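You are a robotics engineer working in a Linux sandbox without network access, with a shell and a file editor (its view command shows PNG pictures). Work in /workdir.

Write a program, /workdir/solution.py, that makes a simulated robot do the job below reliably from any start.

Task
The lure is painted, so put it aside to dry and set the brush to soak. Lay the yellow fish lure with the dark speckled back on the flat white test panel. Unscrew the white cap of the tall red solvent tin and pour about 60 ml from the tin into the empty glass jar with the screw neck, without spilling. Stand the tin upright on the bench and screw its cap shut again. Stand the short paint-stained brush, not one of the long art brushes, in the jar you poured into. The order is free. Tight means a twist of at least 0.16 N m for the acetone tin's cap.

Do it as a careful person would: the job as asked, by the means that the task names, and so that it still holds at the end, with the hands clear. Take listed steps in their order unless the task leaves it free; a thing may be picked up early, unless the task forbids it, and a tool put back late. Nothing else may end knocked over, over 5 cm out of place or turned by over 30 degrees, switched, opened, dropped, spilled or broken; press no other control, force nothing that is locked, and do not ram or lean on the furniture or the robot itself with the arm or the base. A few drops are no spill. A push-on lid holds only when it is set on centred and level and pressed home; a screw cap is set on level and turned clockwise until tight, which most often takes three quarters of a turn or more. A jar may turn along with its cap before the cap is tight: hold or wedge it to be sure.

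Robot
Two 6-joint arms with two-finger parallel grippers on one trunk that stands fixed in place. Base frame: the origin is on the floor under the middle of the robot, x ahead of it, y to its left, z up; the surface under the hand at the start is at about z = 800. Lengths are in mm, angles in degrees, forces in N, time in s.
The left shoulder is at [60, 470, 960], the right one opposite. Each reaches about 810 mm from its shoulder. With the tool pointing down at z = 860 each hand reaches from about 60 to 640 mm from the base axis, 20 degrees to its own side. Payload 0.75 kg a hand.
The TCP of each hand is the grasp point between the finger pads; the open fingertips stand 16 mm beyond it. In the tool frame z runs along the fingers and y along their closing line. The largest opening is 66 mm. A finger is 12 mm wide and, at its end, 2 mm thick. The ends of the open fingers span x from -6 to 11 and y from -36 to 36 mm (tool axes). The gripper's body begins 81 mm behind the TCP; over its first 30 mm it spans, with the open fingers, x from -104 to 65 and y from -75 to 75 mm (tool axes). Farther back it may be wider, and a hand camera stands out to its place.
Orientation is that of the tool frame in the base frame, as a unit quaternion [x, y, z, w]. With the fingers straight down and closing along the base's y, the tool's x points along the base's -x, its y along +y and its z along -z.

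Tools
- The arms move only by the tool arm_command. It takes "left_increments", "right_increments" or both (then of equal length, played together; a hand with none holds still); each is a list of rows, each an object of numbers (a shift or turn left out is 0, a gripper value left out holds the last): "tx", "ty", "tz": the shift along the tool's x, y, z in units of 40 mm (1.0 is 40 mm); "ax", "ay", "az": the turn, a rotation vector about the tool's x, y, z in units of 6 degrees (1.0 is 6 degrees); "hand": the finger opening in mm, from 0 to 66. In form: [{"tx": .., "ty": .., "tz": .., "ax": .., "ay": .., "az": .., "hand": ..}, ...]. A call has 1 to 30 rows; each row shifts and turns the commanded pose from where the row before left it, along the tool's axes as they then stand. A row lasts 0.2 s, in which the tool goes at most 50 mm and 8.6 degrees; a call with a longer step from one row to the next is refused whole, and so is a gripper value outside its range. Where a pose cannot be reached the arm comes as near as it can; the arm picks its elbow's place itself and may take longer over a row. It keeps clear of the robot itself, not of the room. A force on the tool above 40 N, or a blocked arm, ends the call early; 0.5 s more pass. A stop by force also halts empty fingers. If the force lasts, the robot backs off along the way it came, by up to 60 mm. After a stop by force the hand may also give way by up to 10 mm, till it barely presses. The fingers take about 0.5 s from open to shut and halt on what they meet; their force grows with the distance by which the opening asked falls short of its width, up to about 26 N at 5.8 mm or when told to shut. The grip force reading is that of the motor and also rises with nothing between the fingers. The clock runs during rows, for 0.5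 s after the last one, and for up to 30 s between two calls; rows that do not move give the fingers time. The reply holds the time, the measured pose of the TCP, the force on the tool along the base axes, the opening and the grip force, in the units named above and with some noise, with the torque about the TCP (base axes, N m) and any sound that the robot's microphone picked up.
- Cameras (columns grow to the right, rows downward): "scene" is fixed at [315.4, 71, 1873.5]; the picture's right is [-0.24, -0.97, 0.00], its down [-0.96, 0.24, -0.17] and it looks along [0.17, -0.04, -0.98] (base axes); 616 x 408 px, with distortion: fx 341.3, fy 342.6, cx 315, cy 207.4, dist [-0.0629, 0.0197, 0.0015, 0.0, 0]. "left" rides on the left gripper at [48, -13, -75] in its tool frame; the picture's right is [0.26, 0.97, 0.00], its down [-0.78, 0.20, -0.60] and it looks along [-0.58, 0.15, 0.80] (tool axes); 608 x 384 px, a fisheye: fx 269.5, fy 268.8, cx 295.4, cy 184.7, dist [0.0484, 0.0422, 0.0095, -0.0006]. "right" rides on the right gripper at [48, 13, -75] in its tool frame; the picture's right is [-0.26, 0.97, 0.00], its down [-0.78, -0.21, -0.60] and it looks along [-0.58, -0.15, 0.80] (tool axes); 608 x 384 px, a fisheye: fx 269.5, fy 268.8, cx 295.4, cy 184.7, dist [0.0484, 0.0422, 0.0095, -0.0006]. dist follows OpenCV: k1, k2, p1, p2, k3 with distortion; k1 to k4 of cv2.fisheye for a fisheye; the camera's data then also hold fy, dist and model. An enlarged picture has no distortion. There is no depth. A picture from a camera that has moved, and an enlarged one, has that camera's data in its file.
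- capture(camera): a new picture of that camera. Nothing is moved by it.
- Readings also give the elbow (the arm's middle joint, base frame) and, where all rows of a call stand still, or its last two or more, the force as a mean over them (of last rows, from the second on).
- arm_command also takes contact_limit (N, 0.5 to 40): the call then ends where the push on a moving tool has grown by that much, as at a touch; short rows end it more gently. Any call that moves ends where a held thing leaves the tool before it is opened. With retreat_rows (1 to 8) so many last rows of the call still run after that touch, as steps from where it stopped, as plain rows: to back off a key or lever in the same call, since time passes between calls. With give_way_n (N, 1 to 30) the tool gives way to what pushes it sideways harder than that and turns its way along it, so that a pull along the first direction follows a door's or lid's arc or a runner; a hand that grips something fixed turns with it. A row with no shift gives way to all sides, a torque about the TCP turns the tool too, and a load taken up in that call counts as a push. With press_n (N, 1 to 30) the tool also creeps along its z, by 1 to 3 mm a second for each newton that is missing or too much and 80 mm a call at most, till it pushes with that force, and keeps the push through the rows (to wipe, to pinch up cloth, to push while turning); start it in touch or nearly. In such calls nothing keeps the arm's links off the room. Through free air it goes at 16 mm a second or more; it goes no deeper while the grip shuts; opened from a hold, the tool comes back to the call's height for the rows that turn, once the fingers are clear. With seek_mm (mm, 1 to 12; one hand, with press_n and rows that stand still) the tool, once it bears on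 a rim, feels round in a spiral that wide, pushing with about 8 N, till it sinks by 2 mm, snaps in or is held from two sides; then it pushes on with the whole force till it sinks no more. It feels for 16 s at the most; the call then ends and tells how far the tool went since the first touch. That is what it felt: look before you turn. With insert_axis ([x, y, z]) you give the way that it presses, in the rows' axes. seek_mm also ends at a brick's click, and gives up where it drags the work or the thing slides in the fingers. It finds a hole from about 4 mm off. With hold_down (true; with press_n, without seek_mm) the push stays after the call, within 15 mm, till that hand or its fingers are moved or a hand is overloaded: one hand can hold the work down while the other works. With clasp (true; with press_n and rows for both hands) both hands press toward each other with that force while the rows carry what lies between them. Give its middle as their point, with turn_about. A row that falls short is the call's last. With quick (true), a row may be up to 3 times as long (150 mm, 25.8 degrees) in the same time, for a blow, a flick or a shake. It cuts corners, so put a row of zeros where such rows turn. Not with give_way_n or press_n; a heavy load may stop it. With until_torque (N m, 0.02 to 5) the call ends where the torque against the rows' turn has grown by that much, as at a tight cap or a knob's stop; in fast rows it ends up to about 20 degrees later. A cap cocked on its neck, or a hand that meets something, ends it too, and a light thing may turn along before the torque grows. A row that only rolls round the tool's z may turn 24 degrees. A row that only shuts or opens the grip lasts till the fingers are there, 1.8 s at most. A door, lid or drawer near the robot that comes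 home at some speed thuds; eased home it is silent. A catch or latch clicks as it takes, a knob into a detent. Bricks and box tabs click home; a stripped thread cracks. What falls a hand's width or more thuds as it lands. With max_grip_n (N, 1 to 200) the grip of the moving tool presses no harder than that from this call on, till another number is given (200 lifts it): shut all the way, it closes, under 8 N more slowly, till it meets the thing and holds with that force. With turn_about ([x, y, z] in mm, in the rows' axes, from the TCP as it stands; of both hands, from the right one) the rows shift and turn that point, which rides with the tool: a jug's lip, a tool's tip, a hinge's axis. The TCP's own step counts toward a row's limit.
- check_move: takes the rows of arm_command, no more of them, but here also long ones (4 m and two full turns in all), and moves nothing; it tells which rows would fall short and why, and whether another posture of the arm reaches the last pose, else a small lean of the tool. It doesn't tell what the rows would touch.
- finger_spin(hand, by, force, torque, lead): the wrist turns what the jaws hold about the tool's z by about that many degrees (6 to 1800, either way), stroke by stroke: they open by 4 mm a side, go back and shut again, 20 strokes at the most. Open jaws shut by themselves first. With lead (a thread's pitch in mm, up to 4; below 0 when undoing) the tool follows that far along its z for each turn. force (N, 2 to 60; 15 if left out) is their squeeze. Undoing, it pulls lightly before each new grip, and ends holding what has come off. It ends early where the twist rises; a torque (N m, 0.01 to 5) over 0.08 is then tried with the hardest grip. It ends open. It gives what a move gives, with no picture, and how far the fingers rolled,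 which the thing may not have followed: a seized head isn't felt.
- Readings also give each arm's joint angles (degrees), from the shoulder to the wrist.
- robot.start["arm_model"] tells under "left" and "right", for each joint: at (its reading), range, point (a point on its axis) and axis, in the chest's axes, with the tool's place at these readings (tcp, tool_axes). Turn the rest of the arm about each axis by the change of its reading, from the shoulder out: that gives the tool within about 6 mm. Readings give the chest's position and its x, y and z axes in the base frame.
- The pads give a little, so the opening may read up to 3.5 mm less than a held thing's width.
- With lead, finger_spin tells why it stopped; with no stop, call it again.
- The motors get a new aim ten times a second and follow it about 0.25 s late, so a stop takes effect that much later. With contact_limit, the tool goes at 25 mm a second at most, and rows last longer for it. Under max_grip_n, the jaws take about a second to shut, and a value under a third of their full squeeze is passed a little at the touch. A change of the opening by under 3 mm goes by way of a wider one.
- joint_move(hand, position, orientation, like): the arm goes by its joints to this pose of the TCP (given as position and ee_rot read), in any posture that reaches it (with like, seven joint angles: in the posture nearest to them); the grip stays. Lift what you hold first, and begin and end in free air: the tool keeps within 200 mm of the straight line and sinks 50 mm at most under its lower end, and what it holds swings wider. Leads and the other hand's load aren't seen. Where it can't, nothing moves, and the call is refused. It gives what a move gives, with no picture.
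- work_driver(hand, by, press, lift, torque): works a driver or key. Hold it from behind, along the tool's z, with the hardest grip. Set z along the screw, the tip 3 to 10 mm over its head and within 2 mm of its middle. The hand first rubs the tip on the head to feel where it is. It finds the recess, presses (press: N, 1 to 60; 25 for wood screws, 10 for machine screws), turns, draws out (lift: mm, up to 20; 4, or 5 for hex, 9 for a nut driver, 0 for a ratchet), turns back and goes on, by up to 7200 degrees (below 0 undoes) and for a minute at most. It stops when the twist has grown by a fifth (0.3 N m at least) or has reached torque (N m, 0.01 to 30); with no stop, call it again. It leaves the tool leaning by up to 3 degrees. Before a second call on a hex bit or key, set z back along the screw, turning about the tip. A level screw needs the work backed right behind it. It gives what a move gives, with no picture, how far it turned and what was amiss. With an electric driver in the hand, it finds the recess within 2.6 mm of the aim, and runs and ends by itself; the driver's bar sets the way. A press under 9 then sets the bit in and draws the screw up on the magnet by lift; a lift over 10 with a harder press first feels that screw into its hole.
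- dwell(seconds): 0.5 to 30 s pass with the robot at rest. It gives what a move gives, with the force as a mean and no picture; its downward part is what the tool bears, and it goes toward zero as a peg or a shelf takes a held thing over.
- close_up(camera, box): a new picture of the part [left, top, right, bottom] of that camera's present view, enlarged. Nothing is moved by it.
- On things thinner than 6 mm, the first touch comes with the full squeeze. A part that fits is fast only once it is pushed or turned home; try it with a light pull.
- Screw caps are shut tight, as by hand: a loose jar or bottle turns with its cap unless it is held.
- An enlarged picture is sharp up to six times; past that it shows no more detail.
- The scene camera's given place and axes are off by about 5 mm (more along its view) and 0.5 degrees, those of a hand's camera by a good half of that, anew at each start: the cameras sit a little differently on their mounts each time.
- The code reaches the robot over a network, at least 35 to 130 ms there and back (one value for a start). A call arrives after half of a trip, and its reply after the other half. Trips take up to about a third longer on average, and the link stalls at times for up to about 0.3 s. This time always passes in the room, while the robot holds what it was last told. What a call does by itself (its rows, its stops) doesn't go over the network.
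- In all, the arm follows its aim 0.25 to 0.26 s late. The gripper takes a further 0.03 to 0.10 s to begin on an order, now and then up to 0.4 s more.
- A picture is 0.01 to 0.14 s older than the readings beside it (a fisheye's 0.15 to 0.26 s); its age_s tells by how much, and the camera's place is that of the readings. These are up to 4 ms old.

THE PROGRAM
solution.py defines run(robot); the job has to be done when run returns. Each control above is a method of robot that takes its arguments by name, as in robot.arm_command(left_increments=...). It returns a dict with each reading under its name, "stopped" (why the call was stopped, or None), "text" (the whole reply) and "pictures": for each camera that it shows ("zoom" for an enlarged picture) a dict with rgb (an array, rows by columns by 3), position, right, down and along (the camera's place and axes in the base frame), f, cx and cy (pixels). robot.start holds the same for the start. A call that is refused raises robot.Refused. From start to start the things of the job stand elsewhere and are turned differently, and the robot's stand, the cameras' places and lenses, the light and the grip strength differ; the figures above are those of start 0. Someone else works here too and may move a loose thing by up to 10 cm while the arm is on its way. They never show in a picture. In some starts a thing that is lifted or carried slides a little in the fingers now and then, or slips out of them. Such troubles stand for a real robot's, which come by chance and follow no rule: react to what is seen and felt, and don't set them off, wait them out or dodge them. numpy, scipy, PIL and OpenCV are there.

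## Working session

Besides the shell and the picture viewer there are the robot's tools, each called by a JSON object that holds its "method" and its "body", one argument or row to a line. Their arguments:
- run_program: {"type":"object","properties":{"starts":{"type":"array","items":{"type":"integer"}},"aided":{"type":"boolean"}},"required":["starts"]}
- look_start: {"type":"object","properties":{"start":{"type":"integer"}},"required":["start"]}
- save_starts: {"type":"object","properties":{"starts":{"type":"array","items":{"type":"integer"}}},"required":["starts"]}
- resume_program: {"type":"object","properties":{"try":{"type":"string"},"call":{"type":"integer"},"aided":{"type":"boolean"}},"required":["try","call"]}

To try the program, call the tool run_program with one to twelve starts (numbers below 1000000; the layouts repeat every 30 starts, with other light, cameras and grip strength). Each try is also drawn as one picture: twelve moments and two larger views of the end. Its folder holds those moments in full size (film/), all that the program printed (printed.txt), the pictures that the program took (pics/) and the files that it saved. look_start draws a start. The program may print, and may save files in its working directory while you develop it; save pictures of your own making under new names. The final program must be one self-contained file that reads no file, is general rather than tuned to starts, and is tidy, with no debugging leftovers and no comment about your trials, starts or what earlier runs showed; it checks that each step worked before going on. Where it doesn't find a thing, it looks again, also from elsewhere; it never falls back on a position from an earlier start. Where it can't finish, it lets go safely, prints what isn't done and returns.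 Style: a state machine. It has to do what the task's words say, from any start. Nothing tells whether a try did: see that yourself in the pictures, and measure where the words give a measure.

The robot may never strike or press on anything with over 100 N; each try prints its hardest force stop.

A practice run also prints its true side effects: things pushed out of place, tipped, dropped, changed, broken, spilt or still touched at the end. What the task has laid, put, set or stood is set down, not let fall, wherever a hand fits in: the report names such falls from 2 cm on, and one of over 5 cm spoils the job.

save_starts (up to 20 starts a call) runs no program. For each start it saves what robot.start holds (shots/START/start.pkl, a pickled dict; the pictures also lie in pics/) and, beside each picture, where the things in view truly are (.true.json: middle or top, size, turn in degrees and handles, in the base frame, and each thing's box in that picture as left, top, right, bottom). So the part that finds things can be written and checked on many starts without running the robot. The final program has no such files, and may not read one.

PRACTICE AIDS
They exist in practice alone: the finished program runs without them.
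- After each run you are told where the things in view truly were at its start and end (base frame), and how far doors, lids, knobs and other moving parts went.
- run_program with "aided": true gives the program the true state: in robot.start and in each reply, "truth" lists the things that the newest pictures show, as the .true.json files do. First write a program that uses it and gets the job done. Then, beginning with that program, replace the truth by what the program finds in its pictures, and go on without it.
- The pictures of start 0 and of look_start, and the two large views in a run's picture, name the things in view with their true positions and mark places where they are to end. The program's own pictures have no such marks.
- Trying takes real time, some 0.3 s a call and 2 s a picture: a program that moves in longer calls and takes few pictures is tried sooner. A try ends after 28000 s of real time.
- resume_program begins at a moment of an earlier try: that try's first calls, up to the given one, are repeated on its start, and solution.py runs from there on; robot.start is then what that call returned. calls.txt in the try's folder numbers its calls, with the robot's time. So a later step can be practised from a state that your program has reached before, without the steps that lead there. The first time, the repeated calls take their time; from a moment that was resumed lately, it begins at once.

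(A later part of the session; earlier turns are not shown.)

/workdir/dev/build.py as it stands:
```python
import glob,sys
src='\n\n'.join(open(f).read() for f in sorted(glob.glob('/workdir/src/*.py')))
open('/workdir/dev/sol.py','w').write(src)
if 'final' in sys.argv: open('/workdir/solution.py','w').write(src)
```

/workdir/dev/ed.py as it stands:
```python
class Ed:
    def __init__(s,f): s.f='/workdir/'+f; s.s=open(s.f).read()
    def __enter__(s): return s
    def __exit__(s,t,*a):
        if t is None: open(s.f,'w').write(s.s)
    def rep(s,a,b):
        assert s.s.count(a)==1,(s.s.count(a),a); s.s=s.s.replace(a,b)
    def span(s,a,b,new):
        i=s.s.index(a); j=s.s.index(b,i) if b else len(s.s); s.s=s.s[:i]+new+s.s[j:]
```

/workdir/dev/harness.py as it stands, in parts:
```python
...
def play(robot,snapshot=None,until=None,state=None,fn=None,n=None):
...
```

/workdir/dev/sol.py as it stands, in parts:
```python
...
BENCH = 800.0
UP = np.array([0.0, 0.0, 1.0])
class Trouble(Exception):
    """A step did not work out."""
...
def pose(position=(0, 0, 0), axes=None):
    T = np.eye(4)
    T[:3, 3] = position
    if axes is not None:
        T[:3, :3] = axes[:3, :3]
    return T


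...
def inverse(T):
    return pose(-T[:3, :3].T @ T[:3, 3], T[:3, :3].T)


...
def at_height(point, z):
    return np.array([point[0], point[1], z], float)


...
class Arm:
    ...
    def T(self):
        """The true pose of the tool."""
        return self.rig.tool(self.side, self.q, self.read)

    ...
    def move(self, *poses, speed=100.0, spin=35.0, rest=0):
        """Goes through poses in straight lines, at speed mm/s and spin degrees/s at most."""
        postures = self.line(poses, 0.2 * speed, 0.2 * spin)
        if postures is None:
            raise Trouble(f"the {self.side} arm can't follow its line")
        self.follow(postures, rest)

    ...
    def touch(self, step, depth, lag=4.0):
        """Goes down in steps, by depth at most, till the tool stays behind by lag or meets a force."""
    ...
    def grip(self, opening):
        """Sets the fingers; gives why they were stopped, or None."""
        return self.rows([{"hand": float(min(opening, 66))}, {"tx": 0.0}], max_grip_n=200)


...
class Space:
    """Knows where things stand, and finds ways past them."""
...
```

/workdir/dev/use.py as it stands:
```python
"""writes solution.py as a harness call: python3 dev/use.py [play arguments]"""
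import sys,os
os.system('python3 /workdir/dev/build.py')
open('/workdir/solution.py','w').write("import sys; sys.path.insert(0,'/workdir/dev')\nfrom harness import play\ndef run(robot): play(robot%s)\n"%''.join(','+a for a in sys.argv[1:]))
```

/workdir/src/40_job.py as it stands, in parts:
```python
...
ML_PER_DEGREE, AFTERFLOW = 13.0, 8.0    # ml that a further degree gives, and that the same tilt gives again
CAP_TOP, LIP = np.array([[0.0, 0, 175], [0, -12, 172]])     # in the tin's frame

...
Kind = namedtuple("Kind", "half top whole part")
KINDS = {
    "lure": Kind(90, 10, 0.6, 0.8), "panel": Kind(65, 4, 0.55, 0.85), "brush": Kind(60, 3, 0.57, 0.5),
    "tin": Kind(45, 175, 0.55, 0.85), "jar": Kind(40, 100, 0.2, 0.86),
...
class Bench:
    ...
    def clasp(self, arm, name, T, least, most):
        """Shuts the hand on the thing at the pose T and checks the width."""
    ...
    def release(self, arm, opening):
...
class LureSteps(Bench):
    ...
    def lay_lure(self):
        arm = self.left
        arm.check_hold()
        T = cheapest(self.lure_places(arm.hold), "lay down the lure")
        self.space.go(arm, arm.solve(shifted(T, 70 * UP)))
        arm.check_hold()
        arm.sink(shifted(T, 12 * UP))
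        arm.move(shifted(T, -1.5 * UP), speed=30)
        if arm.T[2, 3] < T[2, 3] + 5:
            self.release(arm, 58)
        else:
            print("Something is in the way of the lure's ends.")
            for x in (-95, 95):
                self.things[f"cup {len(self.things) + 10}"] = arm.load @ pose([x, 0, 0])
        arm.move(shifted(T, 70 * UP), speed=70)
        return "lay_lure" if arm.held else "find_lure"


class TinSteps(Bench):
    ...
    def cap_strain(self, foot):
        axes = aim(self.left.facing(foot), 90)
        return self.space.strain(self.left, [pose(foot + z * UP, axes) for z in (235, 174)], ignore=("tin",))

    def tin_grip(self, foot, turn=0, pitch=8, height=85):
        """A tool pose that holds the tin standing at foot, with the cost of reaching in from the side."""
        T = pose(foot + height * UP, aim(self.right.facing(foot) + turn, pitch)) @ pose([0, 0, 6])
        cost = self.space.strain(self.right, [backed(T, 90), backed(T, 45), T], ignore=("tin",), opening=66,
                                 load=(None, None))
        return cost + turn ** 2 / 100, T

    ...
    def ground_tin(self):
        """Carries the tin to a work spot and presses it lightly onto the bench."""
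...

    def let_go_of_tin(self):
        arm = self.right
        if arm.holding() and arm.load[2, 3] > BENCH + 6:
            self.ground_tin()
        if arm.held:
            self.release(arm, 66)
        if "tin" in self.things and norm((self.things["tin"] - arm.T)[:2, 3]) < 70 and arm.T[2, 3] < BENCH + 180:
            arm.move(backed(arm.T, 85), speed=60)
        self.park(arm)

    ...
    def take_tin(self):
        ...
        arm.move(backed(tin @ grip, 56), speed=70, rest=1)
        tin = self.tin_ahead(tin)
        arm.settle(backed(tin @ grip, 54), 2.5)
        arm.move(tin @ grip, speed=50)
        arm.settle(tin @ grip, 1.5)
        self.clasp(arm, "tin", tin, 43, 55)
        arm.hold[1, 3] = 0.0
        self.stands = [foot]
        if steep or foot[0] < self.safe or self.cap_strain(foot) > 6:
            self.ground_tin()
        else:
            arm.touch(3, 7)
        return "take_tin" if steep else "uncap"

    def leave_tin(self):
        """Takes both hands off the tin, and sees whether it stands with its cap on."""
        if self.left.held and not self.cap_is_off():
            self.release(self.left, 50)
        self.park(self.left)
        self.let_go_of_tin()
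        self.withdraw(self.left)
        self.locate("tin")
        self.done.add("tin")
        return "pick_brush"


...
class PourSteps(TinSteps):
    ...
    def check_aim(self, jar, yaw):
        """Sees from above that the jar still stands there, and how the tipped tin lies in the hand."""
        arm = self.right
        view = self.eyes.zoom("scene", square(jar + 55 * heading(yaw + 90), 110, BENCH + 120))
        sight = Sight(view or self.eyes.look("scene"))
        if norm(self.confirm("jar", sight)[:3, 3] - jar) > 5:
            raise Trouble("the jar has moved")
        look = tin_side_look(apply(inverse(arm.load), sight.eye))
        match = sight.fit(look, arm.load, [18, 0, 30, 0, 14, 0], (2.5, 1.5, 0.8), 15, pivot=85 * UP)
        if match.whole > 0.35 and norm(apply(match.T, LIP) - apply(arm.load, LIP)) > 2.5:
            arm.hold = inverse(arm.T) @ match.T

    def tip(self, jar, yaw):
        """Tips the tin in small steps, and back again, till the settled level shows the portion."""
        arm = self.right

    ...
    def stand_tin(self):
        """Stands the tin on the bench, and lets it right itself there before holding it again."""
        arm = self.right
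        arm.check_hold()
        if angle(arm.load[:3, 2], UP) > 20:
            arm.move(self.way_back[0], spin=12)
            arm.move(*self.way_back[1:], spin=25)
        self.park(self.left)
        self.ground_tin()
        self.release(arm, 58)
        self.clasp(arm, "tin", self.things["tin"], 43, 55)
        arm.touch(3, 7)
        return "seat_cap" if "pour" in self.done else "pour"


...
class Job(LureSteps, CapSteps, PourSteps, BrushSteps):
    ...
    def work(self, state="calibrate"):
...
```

View /workdir/view/m.png

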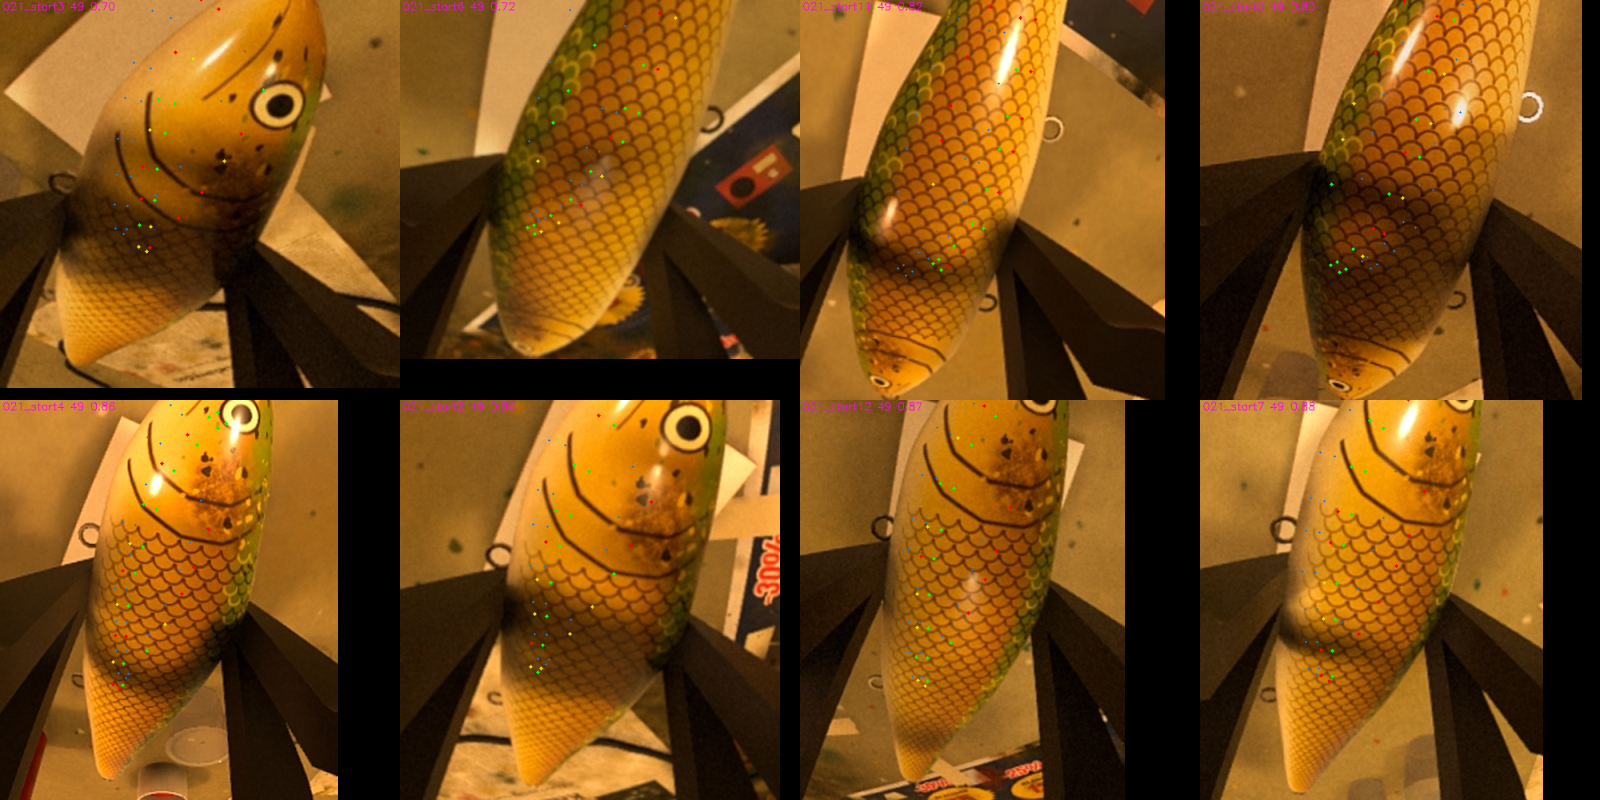

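```bash
cd /workdir && python3 dev/sm.py 033 64 72; grep -o "^ *[0-9]* \|\(tin\|cap\|brush\|lure\)\[[-0-9,]*\]e\[[-0-9,]*\]" runs/033_start64/out.txt | tr '\n' ' ' | sed -E 's/ +([0-9]+) +/\n\1 /g' | grep "e\[" | awk 'NR%3==0' | cut -c1-120 | tail -50
```

```text
64 done 5 ml 20@87 37@88 44@89 55@90 61@90 59@86 | lure [1, -10, 12] cap [0, 0, 79] tilt 0 brush [5, 9, 9] 68
     TROUBLE uncap the left hand has not got the cap
     85 SLID tin [-1, -7, -8] t1
     136 SLID cap [1, -6, -1] t50
     143 SLID tin [8, -4, 3] t68
     180 SLID tin [-2, 5, 4] t1
     181 SLID cap [2, 8, -2] t1
     194 SLID tin [-1, -1, -8] t0
72 done 5 ml 18@87 32@88 46@90 52@90 55@90 73@91 64@86 | lure [11, 1, 12] cap [0, 0, 79] tilt 0 brush [12, 7, 11] 74
     249 SLID brush [0, 5, 5] t83
50 lure[475,110,834,-87,2]e[3,-3,-1]
70 tin[339,99,886,-115,0]e[-1,0,-20]
73 tin[341,104,887,-115,2]e[-1,-1,-19]
78 79  tin[341,106,887,-115,1]e[-2,0,-19]
86 tin[339,115,887,-114,2]e[-4,-7,-27]
90 tin[338,114,886,-114,0]e[-5,-9,-28]
109 tin[337,117,886,-114,0]e[-1,0,0]
118 tin[338,118,886,-114,0]e[-1,-1,0] cap[337,118,970,-143,0]e[3,-2,0]
130 cap[338,118,974,-171,0]e[3,-2,0]
133 cap[231,562,1099,-92,0]e[2,2,-4]
136 tin[394,-143,918,-144,1]e[-4,-1,-2] cap[505,202,1013,54,50]e[2,-5,-5]
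140 143  tin[410,-157,919,-146,68]e[3,-3,2] cap[477,-27,899,-10,65]e[0,-7,-3]
152 tin[409,-154,930,-147,79]e[4,-4,1]
158 tin[409,-153,933,-147,82]e[4,-3,0] cap[478,-27,898,-10,65]e[1,-7,-4]
167 tin[409,-154,937,-147,87]e[3,-3,1]
173 tin[410,-156,941,-147,90]e[4,-4,0]
180 tin[393,-141,913,-144,1]e[1,2,6] cap[477,-28,896,-10,65]e[0,-7,-3]
183 tin[339,101,901,-112,1]e[0,1,8] cap[229,563,1101,-1,1]e[2,1,-4]
187 tin[339,101,890,-112,1]e[0,1,8]
190 tin[339,102,886,-112,0]e[0,2,8]
195 tin[340,103,886,-112,0]e[0,1,0]
199 cap[340,102,984,-172,1]e[2,-2,-6]
204 205  cap[339,106,974,-171,1]e[2,-2,-5]
208 cap[339,105,971,-171,1]e[2,-2,-5]
211 tin[339,105,886,-111,0]e[-1,1,0] cap[339,105,970,-172,0]e[2,-2,-6]
216 217  tin[339,104,886,-108,1]e[-1,-1,1]
230 231  tin[339,104,886,-108,0]e[-2,-1,1] cap[339,104,966,101,0]e[3,-1,0]
245 246  tin[339,104,886,-108,1]e[-1,-1,1]
273 brush[313,-206,872,155,0]e[3,-2,1]
276 brush[463,-190,980,-69,64]e[0,0,1]
280 brush[457,-219,859,-164,68]e[7,2,-9]
```

```bash
cd /workdir/dev && python3 - <<'E'
from ed import Ed
with Ed('src/40_job.py') as e:
    e.rep('Kind(90, 10, 0.6, 0.8)','Kind(90, 10, 0.6, 0.88)')
    e.rep('''    def let_go_of_tin(self):''','''    def regrip_tin(self):
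        """Lets the grounded tin right itself, and holds it again where it was held before it slid."""
        arm = self.right
        self.release(arm, 60)
        if abs(arm.T[2, 3] - BENCH - WAIST) > 7:
            arm.move(pose(at_height(arm.T[:3, 3], BENCH + WAIST), arm.T), speed=40)
        self.clasp(arm, "tin", self.things["tin"], 43, 55)

    def let_go_of_tin(self):''')
    e.rep("pitch=8, height=85)","pitch=8, height=WAIST)")
    e.rep("pivot=85 * UP","pivot=WAIST * UP")
    e.rep("CAP_TOP, LIP =","WAIST = 85.0                            # the height at which the tin is held\nCAP_TOP, LIP =")
    e.span('''        if steep or foot[0] < self.safe''','''    def leave_tin''','''        if steep or foot[0] < self.safe or self.cap_strain(foot) > 6:
            self.ground_tin()
            if steep:
                return "take_tin"
            self.regrip_tin()
        arm.touch(3, 7)
        return "uncap"

''')
    e.rep('''        """Stands the tin on the bench, and lets it right itself there before holding it again."""
''','''        """Rights the tin and stands it on the bench, still holding it."""
''')
    e.rep('''        self.release(arm, 58)
        self.clasp(arm, "tin", self.things["tin"], 43, 55)
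        arm.touch(3, 7)
        return "seat_cap"''','''        self.regrip_tin()
        arm.touch(3, 7)
        return "seat_cap"''')
E
cd /workdir; cat dev/x4.py | head -30; ls runs/033_start66/*.pkl; cat > dev/x5.py <<'E'
"""lets the tin slide onto the bench after the carry to the jar"""
import sys; sys.path.insert(0,'/workdir/dev')
from harness import *
def fn(job):
    c=Space.carry; once=[1]
    def carry(self,arm,T,low):
        c(self,arm,T,low)
        if once: once.pop(); arm.grip(54); arm.grip(0)
    Space.carry=carry
    job.work('pour')
E
```

```text
import sys; sys.path.insert(0,'/workdir/dev')
from harness import *
def stir(self, point, radius):
    steps = np.eye(6)[3:5]
    levers = [(self.forward(self.goal + step) - self.forward(self.goal))[:2, 3] for step in steps]
    ring = point - self.T[:3, 3] + radius * heading(np.arange(0, 400, 36))
    Q=self.goal + np.vstack([ring, ring.mean(0)])[:, :2] @ np.linalg.inv(levers) @ steps
    o=[self.T[:3,3]-point]
    for part in (Q[:3],Q[3:6],Q[6:9],Q[9:12],Q[12:]):
        self.follow(part); o.append(self.T[:3,3]-point)
    say('RING',radius,*o)
Arm.stir=stir
def fn(job):
    job.screwed=0.0
    job.seat=SEAT
    job.stand_tin()
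    oc=CapSteps.over_cap
    for off in [(-2,0),(0,2),(3,2),(-3,2),(4,0),(0,-3)]:
        CapSteps.over_cap=lambda s,t,w: oc(s,t,w)@pose([*off,0])
        say('STATE seat_cap',off)
        try:
            job.seat_cap(); job.left.move(shifted(job.left.T,30*UP),speed=40)
        except Trouble as e: say('TROUBLE',e)
runs/033_start66/big.pkl
runs/033_start66/fits.pkl
runs/033_start66/log.pkl
runs/033_start66/s037_find_lure.pkl
runs/033_start66/s039_pick_lure.pkl
runs/033_start66/s048_lay_lure.pkl
runs/033_start66/s055_find_lure.pkl
runs/033_start66/s058_take_tin.pkl
runs/033_start66/s071_uncap.pkl
runs/033_start66/s095_pour.pkl
runs/033_start66/s141_stand_tin.pkl
runs/033_start66/s154_seat_cap.pkl
runs/033_start66/s170_tighten.pkl
runs/033_start66/s192_leave_tin.pkl
runs/033_start66/s203_pick_brush.pkl
runs/033_start66/s220_soak_brush.pkl
runs/033_start66/s223_leave_brush.pkl
runs/033_start66/s227_let_go.pkl
runs/033_start66/views.pkl
```

```bash
cd /workdir; python3 dev/build.py; cat > solution.py <<'E'
import sys; sys.path.insert(0,'/workdir/dev')
from harness import play
import x5
def run(robot): play(robot,'033_start66/s095_pour',until='pick_brush',fn=x5.fn)
E
```

```text
(no output)
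```

{"method": "resume_program", "body": {
  "try": "033_start66",
  "call": 95,
  "aided": true
}}

```text
start 66: the program ran to its end; ended at 367 s after 139 calls; force stops 0; side effects: none; picture: runs/034_start66/film.png
truly, at the start (base frame, mm): yellow zander lure middle [398.0, 284.0, 810.0], turned 156.0 degrees; white test panel middle [589.0, 364.0, 802.0], turned -176.0 degrees; acetone tin middle [405.0, 168.0, 886.0], turned -100.0 degrees; waste paint jar middle [477.0, -215.0, 850.0], turned 111.0 degrees; painting bench top top [745.0, 350.0, 800.0], turned -90.0 degrees; stained paint brush middle [353.0, -228.0, 803.0], turned 61.0 degrees; acetone tin's cap middle [405.0, 168.0, 965.0], turned -100.0 degrees; plastic mixing cup middle [585.0, 115.0, 821.0], turned -90.0 degrees; china pot of red paint middle [590.0, 10.0, 815.0], turned -90.0 degrees
truly, at the end (base frame, mm): yellow zander lure middle [577.0, 366.0, 814.0], turned -175.0 degrees; white test panel middle [589.0, 363.0, 802.0], turned -176.0 degrees; acetone tin middle [406.0, 167.0, 886.0], turned -101.0 degrees; waste paint jar middle [481.0, -219.0, 850.0], turned 115.0 degrees; painting bench top top [745.0, 350.0, 800.0], turned -90.0 degrees; stained paint brush middle [353.0, -228.0, 803.0], turned 61.0 degrees
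pour: the jar has moved
```

```bash
cd /workdir; head -34 runs/034_start66/out.txt | cut -c1-200 | tr -s ' '; python3 dev/sm.py 034 | grep -v SLID
```

```text
0 lure[577,366,814,-175,2] panel[589,363,802,-176,0] tin[405,170,886,-98,0] jar[477,-215,850,111,0] brush[353,-228,803,61,0] cap[406,175,1028,-157,1]
STATE pour call 95 t 159.0 cpu 1
 96 164 go/travel l p[ 230.4 560.5 1110.2] e0.6 q[-28 -30 109 1 102 164] w29.0 F12/7 M-0.02/0.04 cap[230,559,1100,-89,1]e[0,-1,-1] 
 search jar ['0.86', '0.00', '0.00', '0.00'] [ 478.9 -211.9] 0 err [1.9 3.1]
 98 169 carry/carry r p[ 434.2 -125.1 914.9] e2.9 q[ 51 24 128 19 -54 -7] w47.2 F18/-12 M0.02/0.12 tin[429,-132,919,-129,2]e[1,-4,1] cap[229,559,1099,-89,1]e[0,-1,-1] 
 99 170 pour/carry/grip r p[ 434.2 -125.3 917.7] e5.2 q[ 51 24 128 19 -55 -7] w54.1 F13/-9 M0.00/-0.04 tin[425,-133,886,-131,0]e[-3,-5,-35] 
 100 172 pour/carry/grip r p[ 434.3 -125.6 918.1] e5.6 q[ 51 24 128 19 -55 -7] w46.5 F8/-2 M-0.03/-0.05 tin[425,-134,886,-131,1]e[-3,-5,-35] 
 101 178 go/travel l p[ 491.6 217.7 1025.1] e248.5 q[ 13 16 91 57 65 -14] w29.0 F15/-1 M-0.28/-0.04 tin[425,-134,887,-131,1]e[-3,-5,-35] cap[495,205,1016,60,52]e[2,-6,-3] 
 102 182 go/travel l p[477.4 1.6 903.2] e2.4 q[ 35 41 81 88 44 -112] w29.0 F18/4 M-0.34/-0.05 tin[425,-134,888,-131,1]e[-4,-5,-34] cap[477,-13,898,-2,64]e[-1,-6,-2] 
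 fit pour/confirm/shows 0.83 1.00 [ 479.2 -211.6 800. ] d [0.2 0.3 0. 0. 0. 0. ]
 104 186 pour/move r p[ 442.7 -139.3 926.1] e0.6 q[ 43 24 130 0 -58 62] w46.5 F6/5 M-0.26/-0.10 tin[419,-124,911,-138,60]e[-19,21,-17] cap[477,-14,899,-2,64]e[-2,-6,-1] 
 105 look pour/tip left marks 24
 fit pour/tip/__init__ 0.64 0.95 [ 479.3 -211.9 800.4] d [-0. -0.4 0.4 0. 0. 0. ]
 fit pour/tip/check_aim/confirm/shows 0.49 0.98 [ 479. -211.6 800. ] d [-0.2 0. 0. 0. 0. 0. ]
 fit pour/tip/check_aim 0.62 1.00 [379.9 -59. 867.3] d [ -4.8 0. -33.8 0. 1.1 0. ]
 108 190 level/move r p[ 458.5 -161.1 929.3] e1.0 q[ 38 24 130 -6 -61 72] w46.5 F6/6 M-0.24/-0.14 tin[434,-144,918,-141,68]e[-1,-3,0] jar[481,-219,852,115,3] 
 GAUGE [7.8, 0] tilt 67.9
 110 192 level/move r p[ 458.3 -161.2 928.9] e0.6 q[ 38 24 130 -6 -61 74] w46.5 F5/5 M-0.22/-0.17 tin[434,-144,918,-142,70]e[-1,-3,0] jar[481,-219,851,115,2] 
 GAUGE [8.8, 0] tilt 69.4
 112 193 level/move r p[ 458.3 -161.6 928.5] e0.9 q[ 38 24 130 -6 -62 75] w46.5 F8/7 M-0.21/-0.11 tin[433,-144,919,-142,71]e[-2,-3,0] jar[482,-219,850,116,1] cap[478,-15,898,-2,64]e[-1,-6,-1] 
 GAUGE [0.0, 0] tilt 70.6
 fit pour/tip/check_aim/confirm/shows 0.01 0.95 [ 484.5 -215.7 800. ] d [ 5.5 -4.2 0. 0. 0. 0. ]
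TROUBLE pour the jar has moved
STATE stand_tin call 114 t 193.3 cpu 2
 115 195 stand_tin/move r p[ 440.2 -135.3 918.5] e1.2 q[ 44 26 130 -1 -62 72] w46.5 F12/7 M-0.18/0.05 tin[415,-118,908,-141,70]e[-2,-2,0] jar[481,-219,850,115,0] 
 116 198 stand_tin/move r p[ 432.9 -121.9 917.8] e5.0 q[ 51 24 127 19 -54 -7] w46.5 F13/9 M-0.16/0.06 tin[424,-130,886,-130,1]e[0,-4,-1] 
 117 205 go/travel l p[ 229.1 559.9 1109.6] e1.0 q[ -28 -30 109 1 102 -112] w29.0 F10/5 M-0.09/-0.02 tin[424,-130,886,-130,0]e[-1,-4,-1] cap[230,556,1097,-8,2]e[0,-3,-3] 
 118 210 carry/carry r p[407.7 179.8 935. ] e1.6 q[ 63 52 65 -4 -19 4] w46.2 F23/3 M-0.02/-0.05 tin[402,168,901,-103,2]e[-1,-4,-3] cap[229,556,1096,-8,2]e[0,-3,-4] 
 119 211 ground_tin/nudge r p[409.1 180.1 926. ] e1.0 q[ 63 53 65 -3 -20 3] w46.2 F15/4 M0.00/0.01 tin[403,168,892,-103,2]e[-1,-4,-3] 
 120 212 touch/move r p[409.1 179.8 923.1] e1.0 q[ 63 53 65 -3 -20 3] w46.2 F17/3 M-0.03/0.02 tin[404,168,889,-103,2]e[0,-4,-3] 
 121 212 touch/move r p[409.3 179.6 920.8] e1.6 q[ 63 54 65 -3 -21 3] w46.2 F17/5 M-0.02/0.04 tin[404,168,887,-103,2]e[-1,-4,-3] 
 122 213 touch/move r p[410.2 180.6 920.7] e4.7 q[ 63 54 64 -3 -21 3] w46.2 F21/6 M0.00/0.02 tin[405,168,887,-103,2]e[0,-5,-2] 
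 123 214 touch/move r p[410.5 180.9 920.6] e7.6 q[ 63 54 64 -3 -21 3] w46.2 F11/6 M-0.04/-0.01 tin[405,169,887,-103,2]e[-1,-5,-2] 
 124 215 release/ease r p[410.7 180.7 920.6] e0.7 q[ 63 54 64 -3 -21 3] w46.2 F11/-6 M0.00/0.04 
66 done running ml 17@86 37@87 43@87 49@88 54@88 64@89 61@85 | lure [-12, 3, 12] cap [0, 0, 79] tilt 0 brush [-128, -9, -47] 0
     108 MOVED jar [4, -4, 2, 4, 3]
     TROUBLE pour the jar has moved
```

```bash
cd /workdir/dev && python3 - <<'E'
from ed import Ed
with Ed('src/40_job.py') as e:
    e.rep('''            arm.hold = inverse(arm.T) @ match.T

    def tip''','''            arm.hold = inverse(arm.T) @ match.T
        if inverse(arm.hold)[2, 3] > WAIST + 14:
            raise Trouble("the tin has slid so far that the fingers would meet the jar")

    def tip''')
E
cd /workdir; python3 dev/use.py
```

```text
(no output)
```

{"method": "run_program", "body": {
  "starts": [73,74,75,76,77,78,79,80,81,82,83,84],
  "aided": true
}}

```text
start 73: the program ran to its end; ended at 418 s after 275 calls; force stops 0; side effects: none; picture: runs/035_start73/film.png
truly, at the start (base frame, mm): yellow zander lure middle [317.0, 168.0, 810.0], turned 167.0 degrees; white test panel middle [492.0, 195.0, 802.0], turned -160.0 degrees; acetone tin middle [254.0, -27.0, 886.0], turned -98.0 degrees; waste paint jar middle [464.0, -361.0, 850.0], turned -125.0 degrees; painting bench top top [695.0, 200.0, 800.0], turned -90.0 degrees; stained paint brush middle [265.0, -180.0, 803.0], turned 56.0 degrees; acetone tin's cap middle [254.0, -27.0, 965.0], turned -98.0 degrees; china pot of red paint middle [540.0, -140.0, 815.0], turned -90.0 degrees; plastic mixing cup middle [535.0, -35.0, 821.0], turned -90.0 degrees; plastic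 mixing cup middle [580.0, 20.0, 821.0], turned -90.0 degrees; plastic mixing cup middle [600.0, -60.0, 821.0], turned -90.0 degrees; clean stirring stick middle [625.0, -180.0, 801.0], turned -94.0 degrees
truly, at the end (base frame, mm): yellow zander lure middle [497.0, 196.0, 814.0], turned 20.0 degrees; white test panel middle [492.0, 195.0, 802.0], turned -160.0 degrees; acetone tin middle [340.0, 103.0, 886.0], turned -125.0 degrees; waste paint jar middle [464.0, -361.0, 850.0], turned -125.0 degrees; painting bench top top [695.0, 200.0, 800.0], turned -90.0 degrees; stained paint brush middle [475.0, -360.0, 860.0], turned 175.0 degrees; sponge middle [550.0, -490.0, 816.0]
pick_brush: the right hand has not got the brush
The jar holds about 58 ml.

start 74: the program ran to its end; ended at 396 s after 256 calls; force stops 0; side effects: none; picture: runs/035_start74/film.png
truly, at the start (base frame, mm): yellow zander lure middle [449.0, 224.0, 810.0], turned -176.0 degrees; white test panel middle [463.0, 327.0, 802.0], turned 98.0 degrees; acetone tin middle [251.0, 127.0, 886.0], turned -89.0 degrees; waste paint jar middle [376.0, -147.0, 850.0], turned 7.0 degrees; painting bench top top [695.0, 350.0, 800.0], turned -90.0 degrees; stained paint brush middle [303.0, -41.0, 803.0], turned -44.0 degrees; acetone tin's cap middle [251.0, 127.0, 965.0], turned -89.0 degrees; china pot of red paint middle [540.0, 10.0, 815.0], turned -90.0 degrees; plastic mixing cup middle [535.0, 115.0, 821.0], turned -90.0 degrees; plastic mixing cup middle [600.0, 90.0, 821.0], turned -90.0 degrees; plastic mixing cup middle [580.0, 170.0, 821.0], turned -90.0 degrees
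truly, at the end (base frame, mm): yellow zander lure middle [460.0, 338.0, 814.0], turned 96.0 degrees; white test panel middle [463.0, 327.0, 802.0], turned 98.0 degrees; acetone tin middle [386.0, 161.0, 886.0], turned -118.0 degrees; waste paint jar middle [376.0, -147.0, 850.0], turned 7.0 degrees; painting bench top top [695.0, 350.0, 800.0], turned -90.0 degrees; stained paint brush middle [379.0, -148.0, 863.0], turned -156.0 degrees; rinsing tub's lid middle [623.0, 551.0, 887.0], turned -90.0 degrees
truly, parts that move: pressure regulator knob turns from 0 (shut) to 300 (open) degrees: 120 at the start, 120 to 120 on the way, 120 at the end
The jar holds about 58 ml.

start 75: the program ran to its end; ended at 403 s after 263 calls; force stops 0; side effects: none; picture: runs/035_start75/film.png
truly, at the start (base frame, mm): yellow zander lure middle [348.0, 210.0, 810.0], turned -87.0 degrees; white test panel middle [552.0, 164.0, 802.0], turned -26.0 degrees; acetone tin middle [438.0, -10.0, 886.0], turned -40.0 degrees; waste paint jar middle [379.0, -285.0, 850.0], turned -133.0 degrees; painting bench top top [695.0, 250.0, 800.0], turned -90.0 degrees; stained paint brush middle [335.0, -169.0, 803.0], turned 14.0 degrees; acetone tin's cap middle [438.0, -10.0, 965.0], turned -40.0 degrees; china pot of red paint middle [540.0, -90.0, 815.0], turned -90.0 degrees; plastic mixing cup middle [535.0, 15.0, 821.0], turned -90.0 degrees; plastic mixing cup middle [580.0, 70.0, 821.0], turned -90.0 degrees; plastic mixing cup middle [600.0, -10.0, 821.0], turned -90.0 degrees; clean stirring stick middle [625.0, -130.0, 801.0], turned -94.0 degrees
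truly, at the end (base frame, mm): yellow zander lure middle [559.0, 159.0, 814.0], turned -25.0 degrees; white test panel middle [552.0, 164.0, 802.0], turned -26.0 degrees; acetone tin middle [341.0, 87.0, 886.0], turned -29.0 degrees; waste paint jar middle [379.0, -285.0, 850.0], turned -133.0 degrees; painting bench top top [695.0, 250.0, 800.0], turned -90.0 degrees; stained paint brush middle [390.0, -278.0, 861.0], turned -179.0 degrees; sponge middle [550.0, -440.0, 816.0]
The jar holds about 59 ml.

start 76: the program ran to its end; ended at 391 s after 243 calls; force stops 0; side effects: none; picture: runs/035_start76/film.png
truly, at the start (base frame, mm): yellow zander lure middle [379.0, 261.0, 810.0], turned -29.0 degrees; white test panel middle [554.0, 162.0, 802.0], turned -157.0 degrees; acetone tin middle [387.0, 56.0, 886.0], turned -109.0 degrees; waste paint jar middle [484.0, -298.0, 850.0], turned 170.0 degrees; painting bench top top [695.0, 250.0, 800.0], turned -90.0 degrees; stained paint brush middle [275.0, -94.0, 803.0], turned 76.0 degrees; acetone tin's cap middle [387.0, 56.0, 965.0], turned -109.0 degrees; plastic mixing cup middle [535.0, 15.0, 821.0], turned -90.0 degrees; china pot of red paint middle [540.0, -90.0, 815.0], turned -90.0 degrees; plastic mixing cup middle [580.0, 70.0, 821.0], turned -90.0 degrees
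truly, at the end (base frame, mm): yellow zander lure middle [566.0, 162.0, 814.0], turned -2.0 degrees; white test panel middle [554.0, 162.0, 802.0], turned -157.0 degrees; acetone tin middle [319.0, 84.0, 886.0], turned -107.0 degrees; waste paint jar middle [484.0, -298.0, 850.0], turned 170.0 degrees; painting bench top top [695.0, 250.0, 800.0], turned -90.0 degrees; stained paint brush middle [489.0, -296.0, 863.0], turned 166.0 degrees
The jar holds about 60 ml.

start 77: the program ran to its end; ended at 419 s after 268 calls; force stops 0; side effects: none; picture: runs/035_start77/film.png
truly, at the start (base frame, mm): yellow zander lure middle [511.0, 289.0, 810.0], turned -95.0 degrees; white test panel middle [676.0, 282.0, 802.0], turned -21.0 degrees; acetone tin middle [373.0, 134.0, 886.0], turned -12.0 degrees; waste paint jar middle [431.0, -133.0, 850.0], turned -85.0 degrees; painting bench top top [745.0, 300.0, 800.0], turned -90.0 degrees; stained paint brush middle [391.0, -34.0, 803.0], turned -33.0 degrees; acetone tin's cap middle [373.0, 134.0, 965.0], turned -12.0 degrees; plastic mixing cup middle [585.0, 65.0, 821.0], turned -90.0 degrees
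truly, at the end (base frame, mm): yellow zander lure middle [685.0, 278.0, 814.0], turned -20.0 degrees; white test panel middle [676.0, 282.0, 802.0], turned -21.0 degrees; acetone tin middle [374.0, 141.0, 886.0], turned -13.0 degrees; waste paint jar middle [431.0, -133.0, 850.0], turned -85.0 degrees; painting bench top top [745.0, 300.0, 800.0], turned -90.0 degrees; stained paint brush middle [431.0, -131.0, 863.0], turned -140.0 degrees
pick_brush: the right hand has not got the brush
The jar holds about 61 ml.

start 78: the program ran to its end; ended at 5 s after 3 calls; force stops 0; side effects: none; picture: runs/035_start78/film.png
truly, at the start (base frame, mm): yellow zander lure middle [366.0, 347.0, 810.0], turned -151.0 degrees; white test panel middle [650.0, 293.0, 803.0], turned -91.0 degrees; acetone tin middle [292.0, 214.0, 886.0], turned 15.0 degrees; waste paint jar middle [502.0, -181.0, 850.0], turned -84.0 degrees; painting bench top top [695.0, 350.0, 800.0], turned -90.0 degrees; stained paint brush middle [281.0, -207.0, 803.0], turned 109.0 degrees; acetone tin's cap middle [292.0, 214.0, 965.0], turned 15.0 degrees; china pot of red paint middle [540.0, 10.0, 815.0], turned -90.0 degrees; plastic mixing cup middle [535.0, 115.0, 821.0], turned -90.0 degrees; plastic mixing cup middle [580.0, 170.0, 821.0], turned -90.0 degrees; plastic mixing cup middle [600.0, 90.0, 821.0], turned -90.0 degrees
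truly, at the end (base frame, mm): yellow zander lure middle [366.0, 347.0, 810.0], turned -151.0 degrees; white test panel middle [650.0, 293.0, 803.0], turned -91.0 degrees; acetone tin middle [292.0, 214.0, 886.0], turned 15.0 degrees; waste paint jar middle [502.0, -181.0, 850.0], turned -84.0 degrees; painting bench top top [695.0, 350.0, 800.0], turned -90.0 degrees; stained paint brush middle [281.0, -207.0, 803.0], turned 109.0 degrees; acetone tin's cap middle [292.0, 214.0, 965.0], turned 15.0 degrees; china pot of red paint middle [540.0, 10.0, 815.0], turned -90.0 degrees; plastic mixing cup middle [535.0, 115.0, 821.0], turned -90.0 degrees; plastic mixing cup middle [600.0, 90.0, 821.0], turned -90.0 degrees; plastic mixing cup middle [580.0, 170.0, 821.0], turned -90.0 degrees; clean stirring stick middle [625.0, -30.0, 801.0], turned -94.0 degrees
calibrate: there is no way to get clear
calibrate: there is no way to get clear
calibrate: there is no way to get clear
let_go: there is no way to get clear
let_go: there is no way to get clear
The jar holds about 0 ml.
Not done: laying the lure on the panel.
Not done: pouring the solvent.
Not done: screwing the cap shut.
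Not done: standing the tin on the bench.
Not done: standing the brush in the jar.

start 79: the program ran to its end; ended at 394 s after 249 calls; force stops 0; side effects: none; picture: runs/035_start79/film.png
truly, at the start (base frame, mm): yellow zander lure middle [282.0, 165.0, 810.0], turned 99.0 degrees; white test panel middle [481.0, 141.0, 802.0], turned 159.0 degrees; acetone tin middle [432.0, -101.0, 886.0], turned 45.0 degrees; waste paint jar middle [373.0, -298.0, 850.0], turned -107.0 degrees; painting bench top top [695.0, 200.0, 800.0], turned -90.0 degrees; stained paint brush middle [326.0, -163.0, 803.0], turned -77.0 degrees; acetone tin's cap middle [432.0, -101.0, 965.0], turned 45.0 degrees; china pot of red paint middle [540.0, -140.0, 815.0], turned -90.0 degrees; plastic mixing cup middle [535.0, -35.0, 821.0], turned -90.0 degrees; plastic mixing cup middle [580.0, 20.0, 821.0], turned -90.0 degrees; plastic mixing cup middle [600.0, -60.0, 821.0], turned -90.0 degrees; clean stirring stick middle [625.0, -180.0, 801.0], turned -94.0 degrees
truly, at the end (base frame, mm): yellow zander lure middle [486.0, 136.0, 814.0], turned -21.0 degrees; white test panel middle [481.0, 141.0, 802.0], turned 159.0 degrees; acetone tin middle [342.0, 208.0, 886.0], turned 87.0 degrees; waste paint jar middle [373.0, -298.0, 850.0], turned -107.0 degrees; painting bench top top [695.0, 200.0, 800.0], turned -90.0 degrees; stained paint brush middle [380.0, -296.0, 863.0], turned -138.0 degrees; acetone tin's cap middle [342.0, 208.0, 965.0], turned -68.0 degrees; sponge middle [550.0, -490.0, 816.0]
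The jar holds about 57 ml.

start 80: the program ran to its end; ended at 396 s after 249 calls; force stops 0; side effects: none; picture: runs/035_start80/film.png
truly, at the start (base frame, mm): yellow zander lure middle [348.0, 260.0, 810.0], turned 19.0 degrees; white test panel middle [544.0, 165.0, 802.0], turned -105.0 degrees; acetone tin middle [387.0, 40.0, 886.0], turned 11.0 degrees; waste paint jar middle [469.0, -173.0, 850.0], turned -178.0 degrees; painting bench top top [695.0, 250.0, 800.0], turned -90.0 degrees; stained paint brush middle [276.0, -182.0, 803.0], turned -38.0 degrees; acetone tin's cap middle [387.0, 40.0, 965.0], turned 11.0 degrees; china pot of red paint middle [540.0, -90.0, 815.0], turned -90.0 degrees; plastic mixing cup middle [535.0, 15.0, 821.0], turned -90.0 degrees; plastic mixing cup middle [580.0, 70.0, 821.0], turned -90.0 degrees; plastic mixing cup middle [600.0, -10.0, 821.0], turned -90.0 degrees
truly, at the end (base frame, mm): yellow zander lure middle [555.0, 166.0, 814.0], turned 15.0 degrees; white test panel middle [545.0, 162.0, 802.0], turned -105.0 degrees; acetone tin middle [383.0, 145.0, 886.0], turned 16.0 degrees; waste paint jar middle [469.0, -173.0, 850.0], turned -178.0 degrees; painting bench top top [695.0, 250.0, 800.0], turned -90.0 degrees; stained paint brush middle [478.0, -168.0, 860.0], turned -158.0 degrees; sponge middle [550.0, -440.0, 816.0]
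The jar holds about 56 ml.

start 81: the program ran to its end; ended at 396 s after 261 calls; force stops 0; side effects: none; picture: runs/035_start81/film.png
truly, at the start (base frame, mm): yellow zander lure middle [370.0, 221.0, 810.0], turned -127.0 degrees; white test panel middle [592.0, 152.0, 802.0], turned -173.0 degrees; acetone tin middle [464.0, -46.0, 886.0], turned 157.0 degrees; waste paint jar middle [411.0, -235.0, 850.0], turned 153.0 degrees; painting bench top top [695.0, 150.0, 800.0], turned -90.0 degrees; stained paint brush middle [253.0, -183.0, 803.0], turned -73.0 degrees; acetone tin's cap middle [464.0, -46.0, 965.0], turned 157.0 degrees; plastic mixing cup middle [535.0, -85.0, 821.0], turned -90.0 degrees; china pot of red paint middle [540.0, -190.0, 815.0], turned -90.0 degrees; plastic mixing cup middle [580.0, -30.0, 821.0], turned -90.0 degrees; plastic mixing cup middle [600.0, -110.0, 821.0], turned -90.0 degrees
truly, at the end (base frame, mm): yellow zander lure middle [600.0, 152.0, 814.0], turned -4.0 degrees; white test panel middle [592.0, 154.0, 802.0], turned -174.0 degrees; acetone tin middle [366.0, 104.0, 886.0], turned -164.0 degrees; waste paint jar middle [411.0, -235.0, 850.0], turned 153.0 degrees; painting bench top top [695.0, 150.0, 800.0], turned -90.0 degrees; stained paint brush middle [403.0, -238.0, 859.0], turned 20.0 degrees; sponge middle [550.0, -540.0, 816.0]; sanding block middle [555.0, 590.0, 815.0], turned -78.0 degrees
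The jar holds about 58 ml.

start 82: the program ran to its end; ended at 387 s after 243 calls; force stops 0; side effects: none; picture: runs/035_start82/film.png
truly, at the start (base frame, mm): yellow zander lure middle [322.0, 209.0, 810.0], turned 33.0 degrees; white test panel middle [548.0, 255.0, 802.0], turned 177.0 degrees; acetone tin middle [457.0, 122.0, 886.0], turned 65.0 degrees; waste paint jar middle [447.0, -101.0, 850.0], turned -35.0 degrees; painting bench top top [695.0, 250.0, 800.0], turned -90.0 degrees; stained paint brush middle [243.0, -322.0, 803.0], turned 91.0 degrees; acetone tin's cap middle [457.0, 122.0, 965.0], turned 65.0 degrees; china pot of red paint middle [540.0, -90.0, 815.0], turned -90.0 degrees; plastic mixing cup middle [535.0, 15.0, 821.0], turned -90.0 degrees; plastic mixing cup middle [580.0, 70.0, 821.0], turned -90.0 degrees; plastic mixing cup middle [600.0, -10.0, 821.0], turned -90.0 degrees
truly, at the end (base frame, mm): yellow zander lure middle [556.0, 255.0, 814.0], turned -2.0 degrees; white test panel middle [548.0, 255.0, 802.0], turned 177.0 degrees; acetone tin middle [366.0, 121.0, 886.0], turned 86.0 degrees; waste paint jar middle [447.0, -101.0, 850.0], turned -35.0 degrees; painting bench top top [695.0, 250.0, 800.0], turned -90.0 degrees; stained paint brush middle [442.0, -95.0, 863.0], turned -158.0 degrees
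The jar holds about 63 ml.

start 83: the program ran to its end; ended at 400 s after 266 calls; force stops 0; side effects: none; picture: runs/035_start83/film.png
truly, at the start (base frame, mm): yellow zander lure middle [312.0, 181.0, 810.0], turned 40.0 degrees; white test panel middle [483.0, 195.0, 802.0], turned 152.0 degrees; acetone tin middle [385.0, 54.0, 886.0], turned -128.0 degrees; waste paint jar middle [427.0, -290.0, 850.0], turned 148.0 degrees; painting bench top top [695.0, 250.0, 800.0], turned -90.0 degrees; stained paint brush middle [273.0, -200.0, 803.0], turned -46.0 degrees; acetone tin's cap middle [385.0, 54.0, 965.0], turned -128.0 degrees; china pot of red paint middle [540.0, -90.0, 815.0], turned -90.0 degrees; plastic mixing cup middle [535.0, 15.0, 821.0], turned -90.0 degrees; plastic mixing cup middle [600.0, -10.0, 821.0], turned -90.0 degrees; plastic mixing cup middle [580.0, 70.0, 821.0], turned -90.0 degrees
truly, at the end (base frame, mm): yellow zander lure middle [473.0, 199.0, 814.0], turned 152.0 degrees; white test panel middle [483.0, 195.0, 802.0], turned 152.0 degrees; acetone tin middle [382.0, 162.0, 886.0], turned -126.0 degrees; waste paint jar middle [427.0, -290.0, 850.0], turned 148.0 degrees; painting bench top top [695.0, 250.0, 800.0], turned -90.0 degrees; stained paint brush middle [435.0, -285.0, 860.0], turned -134.0 degrees; acetone tin's cap middle [382.0, 162.0, 965.0], turned 83.0 degrees; sponge middle [550.0, -440.0, 816.0]
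The jar holds about 61 ml.

start 84: the program ran to its end; ended at 403 s after 255 calls; force stops 0; side effects: none; picture: runs/035_start84/film.png
truly, at the start (base frame, mm): yellow zander lure middle [400.0, 225.0, 810.0], turned 10.0 degrees; white test panel middle [612.0, 189.0, 802.0], turned -167.0 degrees; acetone tin middle [449.0, 94.0, 886.0], turned 152.0 degrees; waste paint jar middle [437.0, -234.0, 850.0], turned -72.0 degrees; painting bench top top [695.0, 250.0, 800.0], turned -90.0 degrees; stained paint brush middle [250.0, -188.0, 803.0], turned -106.0 degrees; acetone tin's cap middle [449.0, 94.0, 965.0], turned 152.0 degrees; plastic mixing cup middle [535.0, 15.0, 821.0], turned -90.0 degrees; china pot of red paint middle [540.0, -90.0, 815.0], turned -90.0 degrees; plastic mixing cup middle [580.0, 70.0, 821.0], turned -90.0 degrees; plastic mixing cup middle [600.0, -10.0, 821.0], turned -90.0 degrees
truly, at the end (base frame, mm): yellow zander lure middle [611.0, 194.0, 814.0], turned 1.0 degrees; white test panel middle [612.0, 190.0, 802.0], turned -167.0 degrees; acetone tin middle [326.0, 165.0, 886.0], turned 165.0 degrees; waste paint jar middle [437.0, -234.0, 850.0], turned -72.0 degrees; painting bench top top [695.0, 250.0, 800.0], turned -90.0 degrees; stained paint brush middle [439.0, -231.0, 863.0], turned -165.0 degrees; acetone tin's cap middle [326.0, 165.0, 965.0], turned 18.0 degrees; sponge middle [550.0, -440.0, 816.0]
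The jar holds about 62 ml.
```

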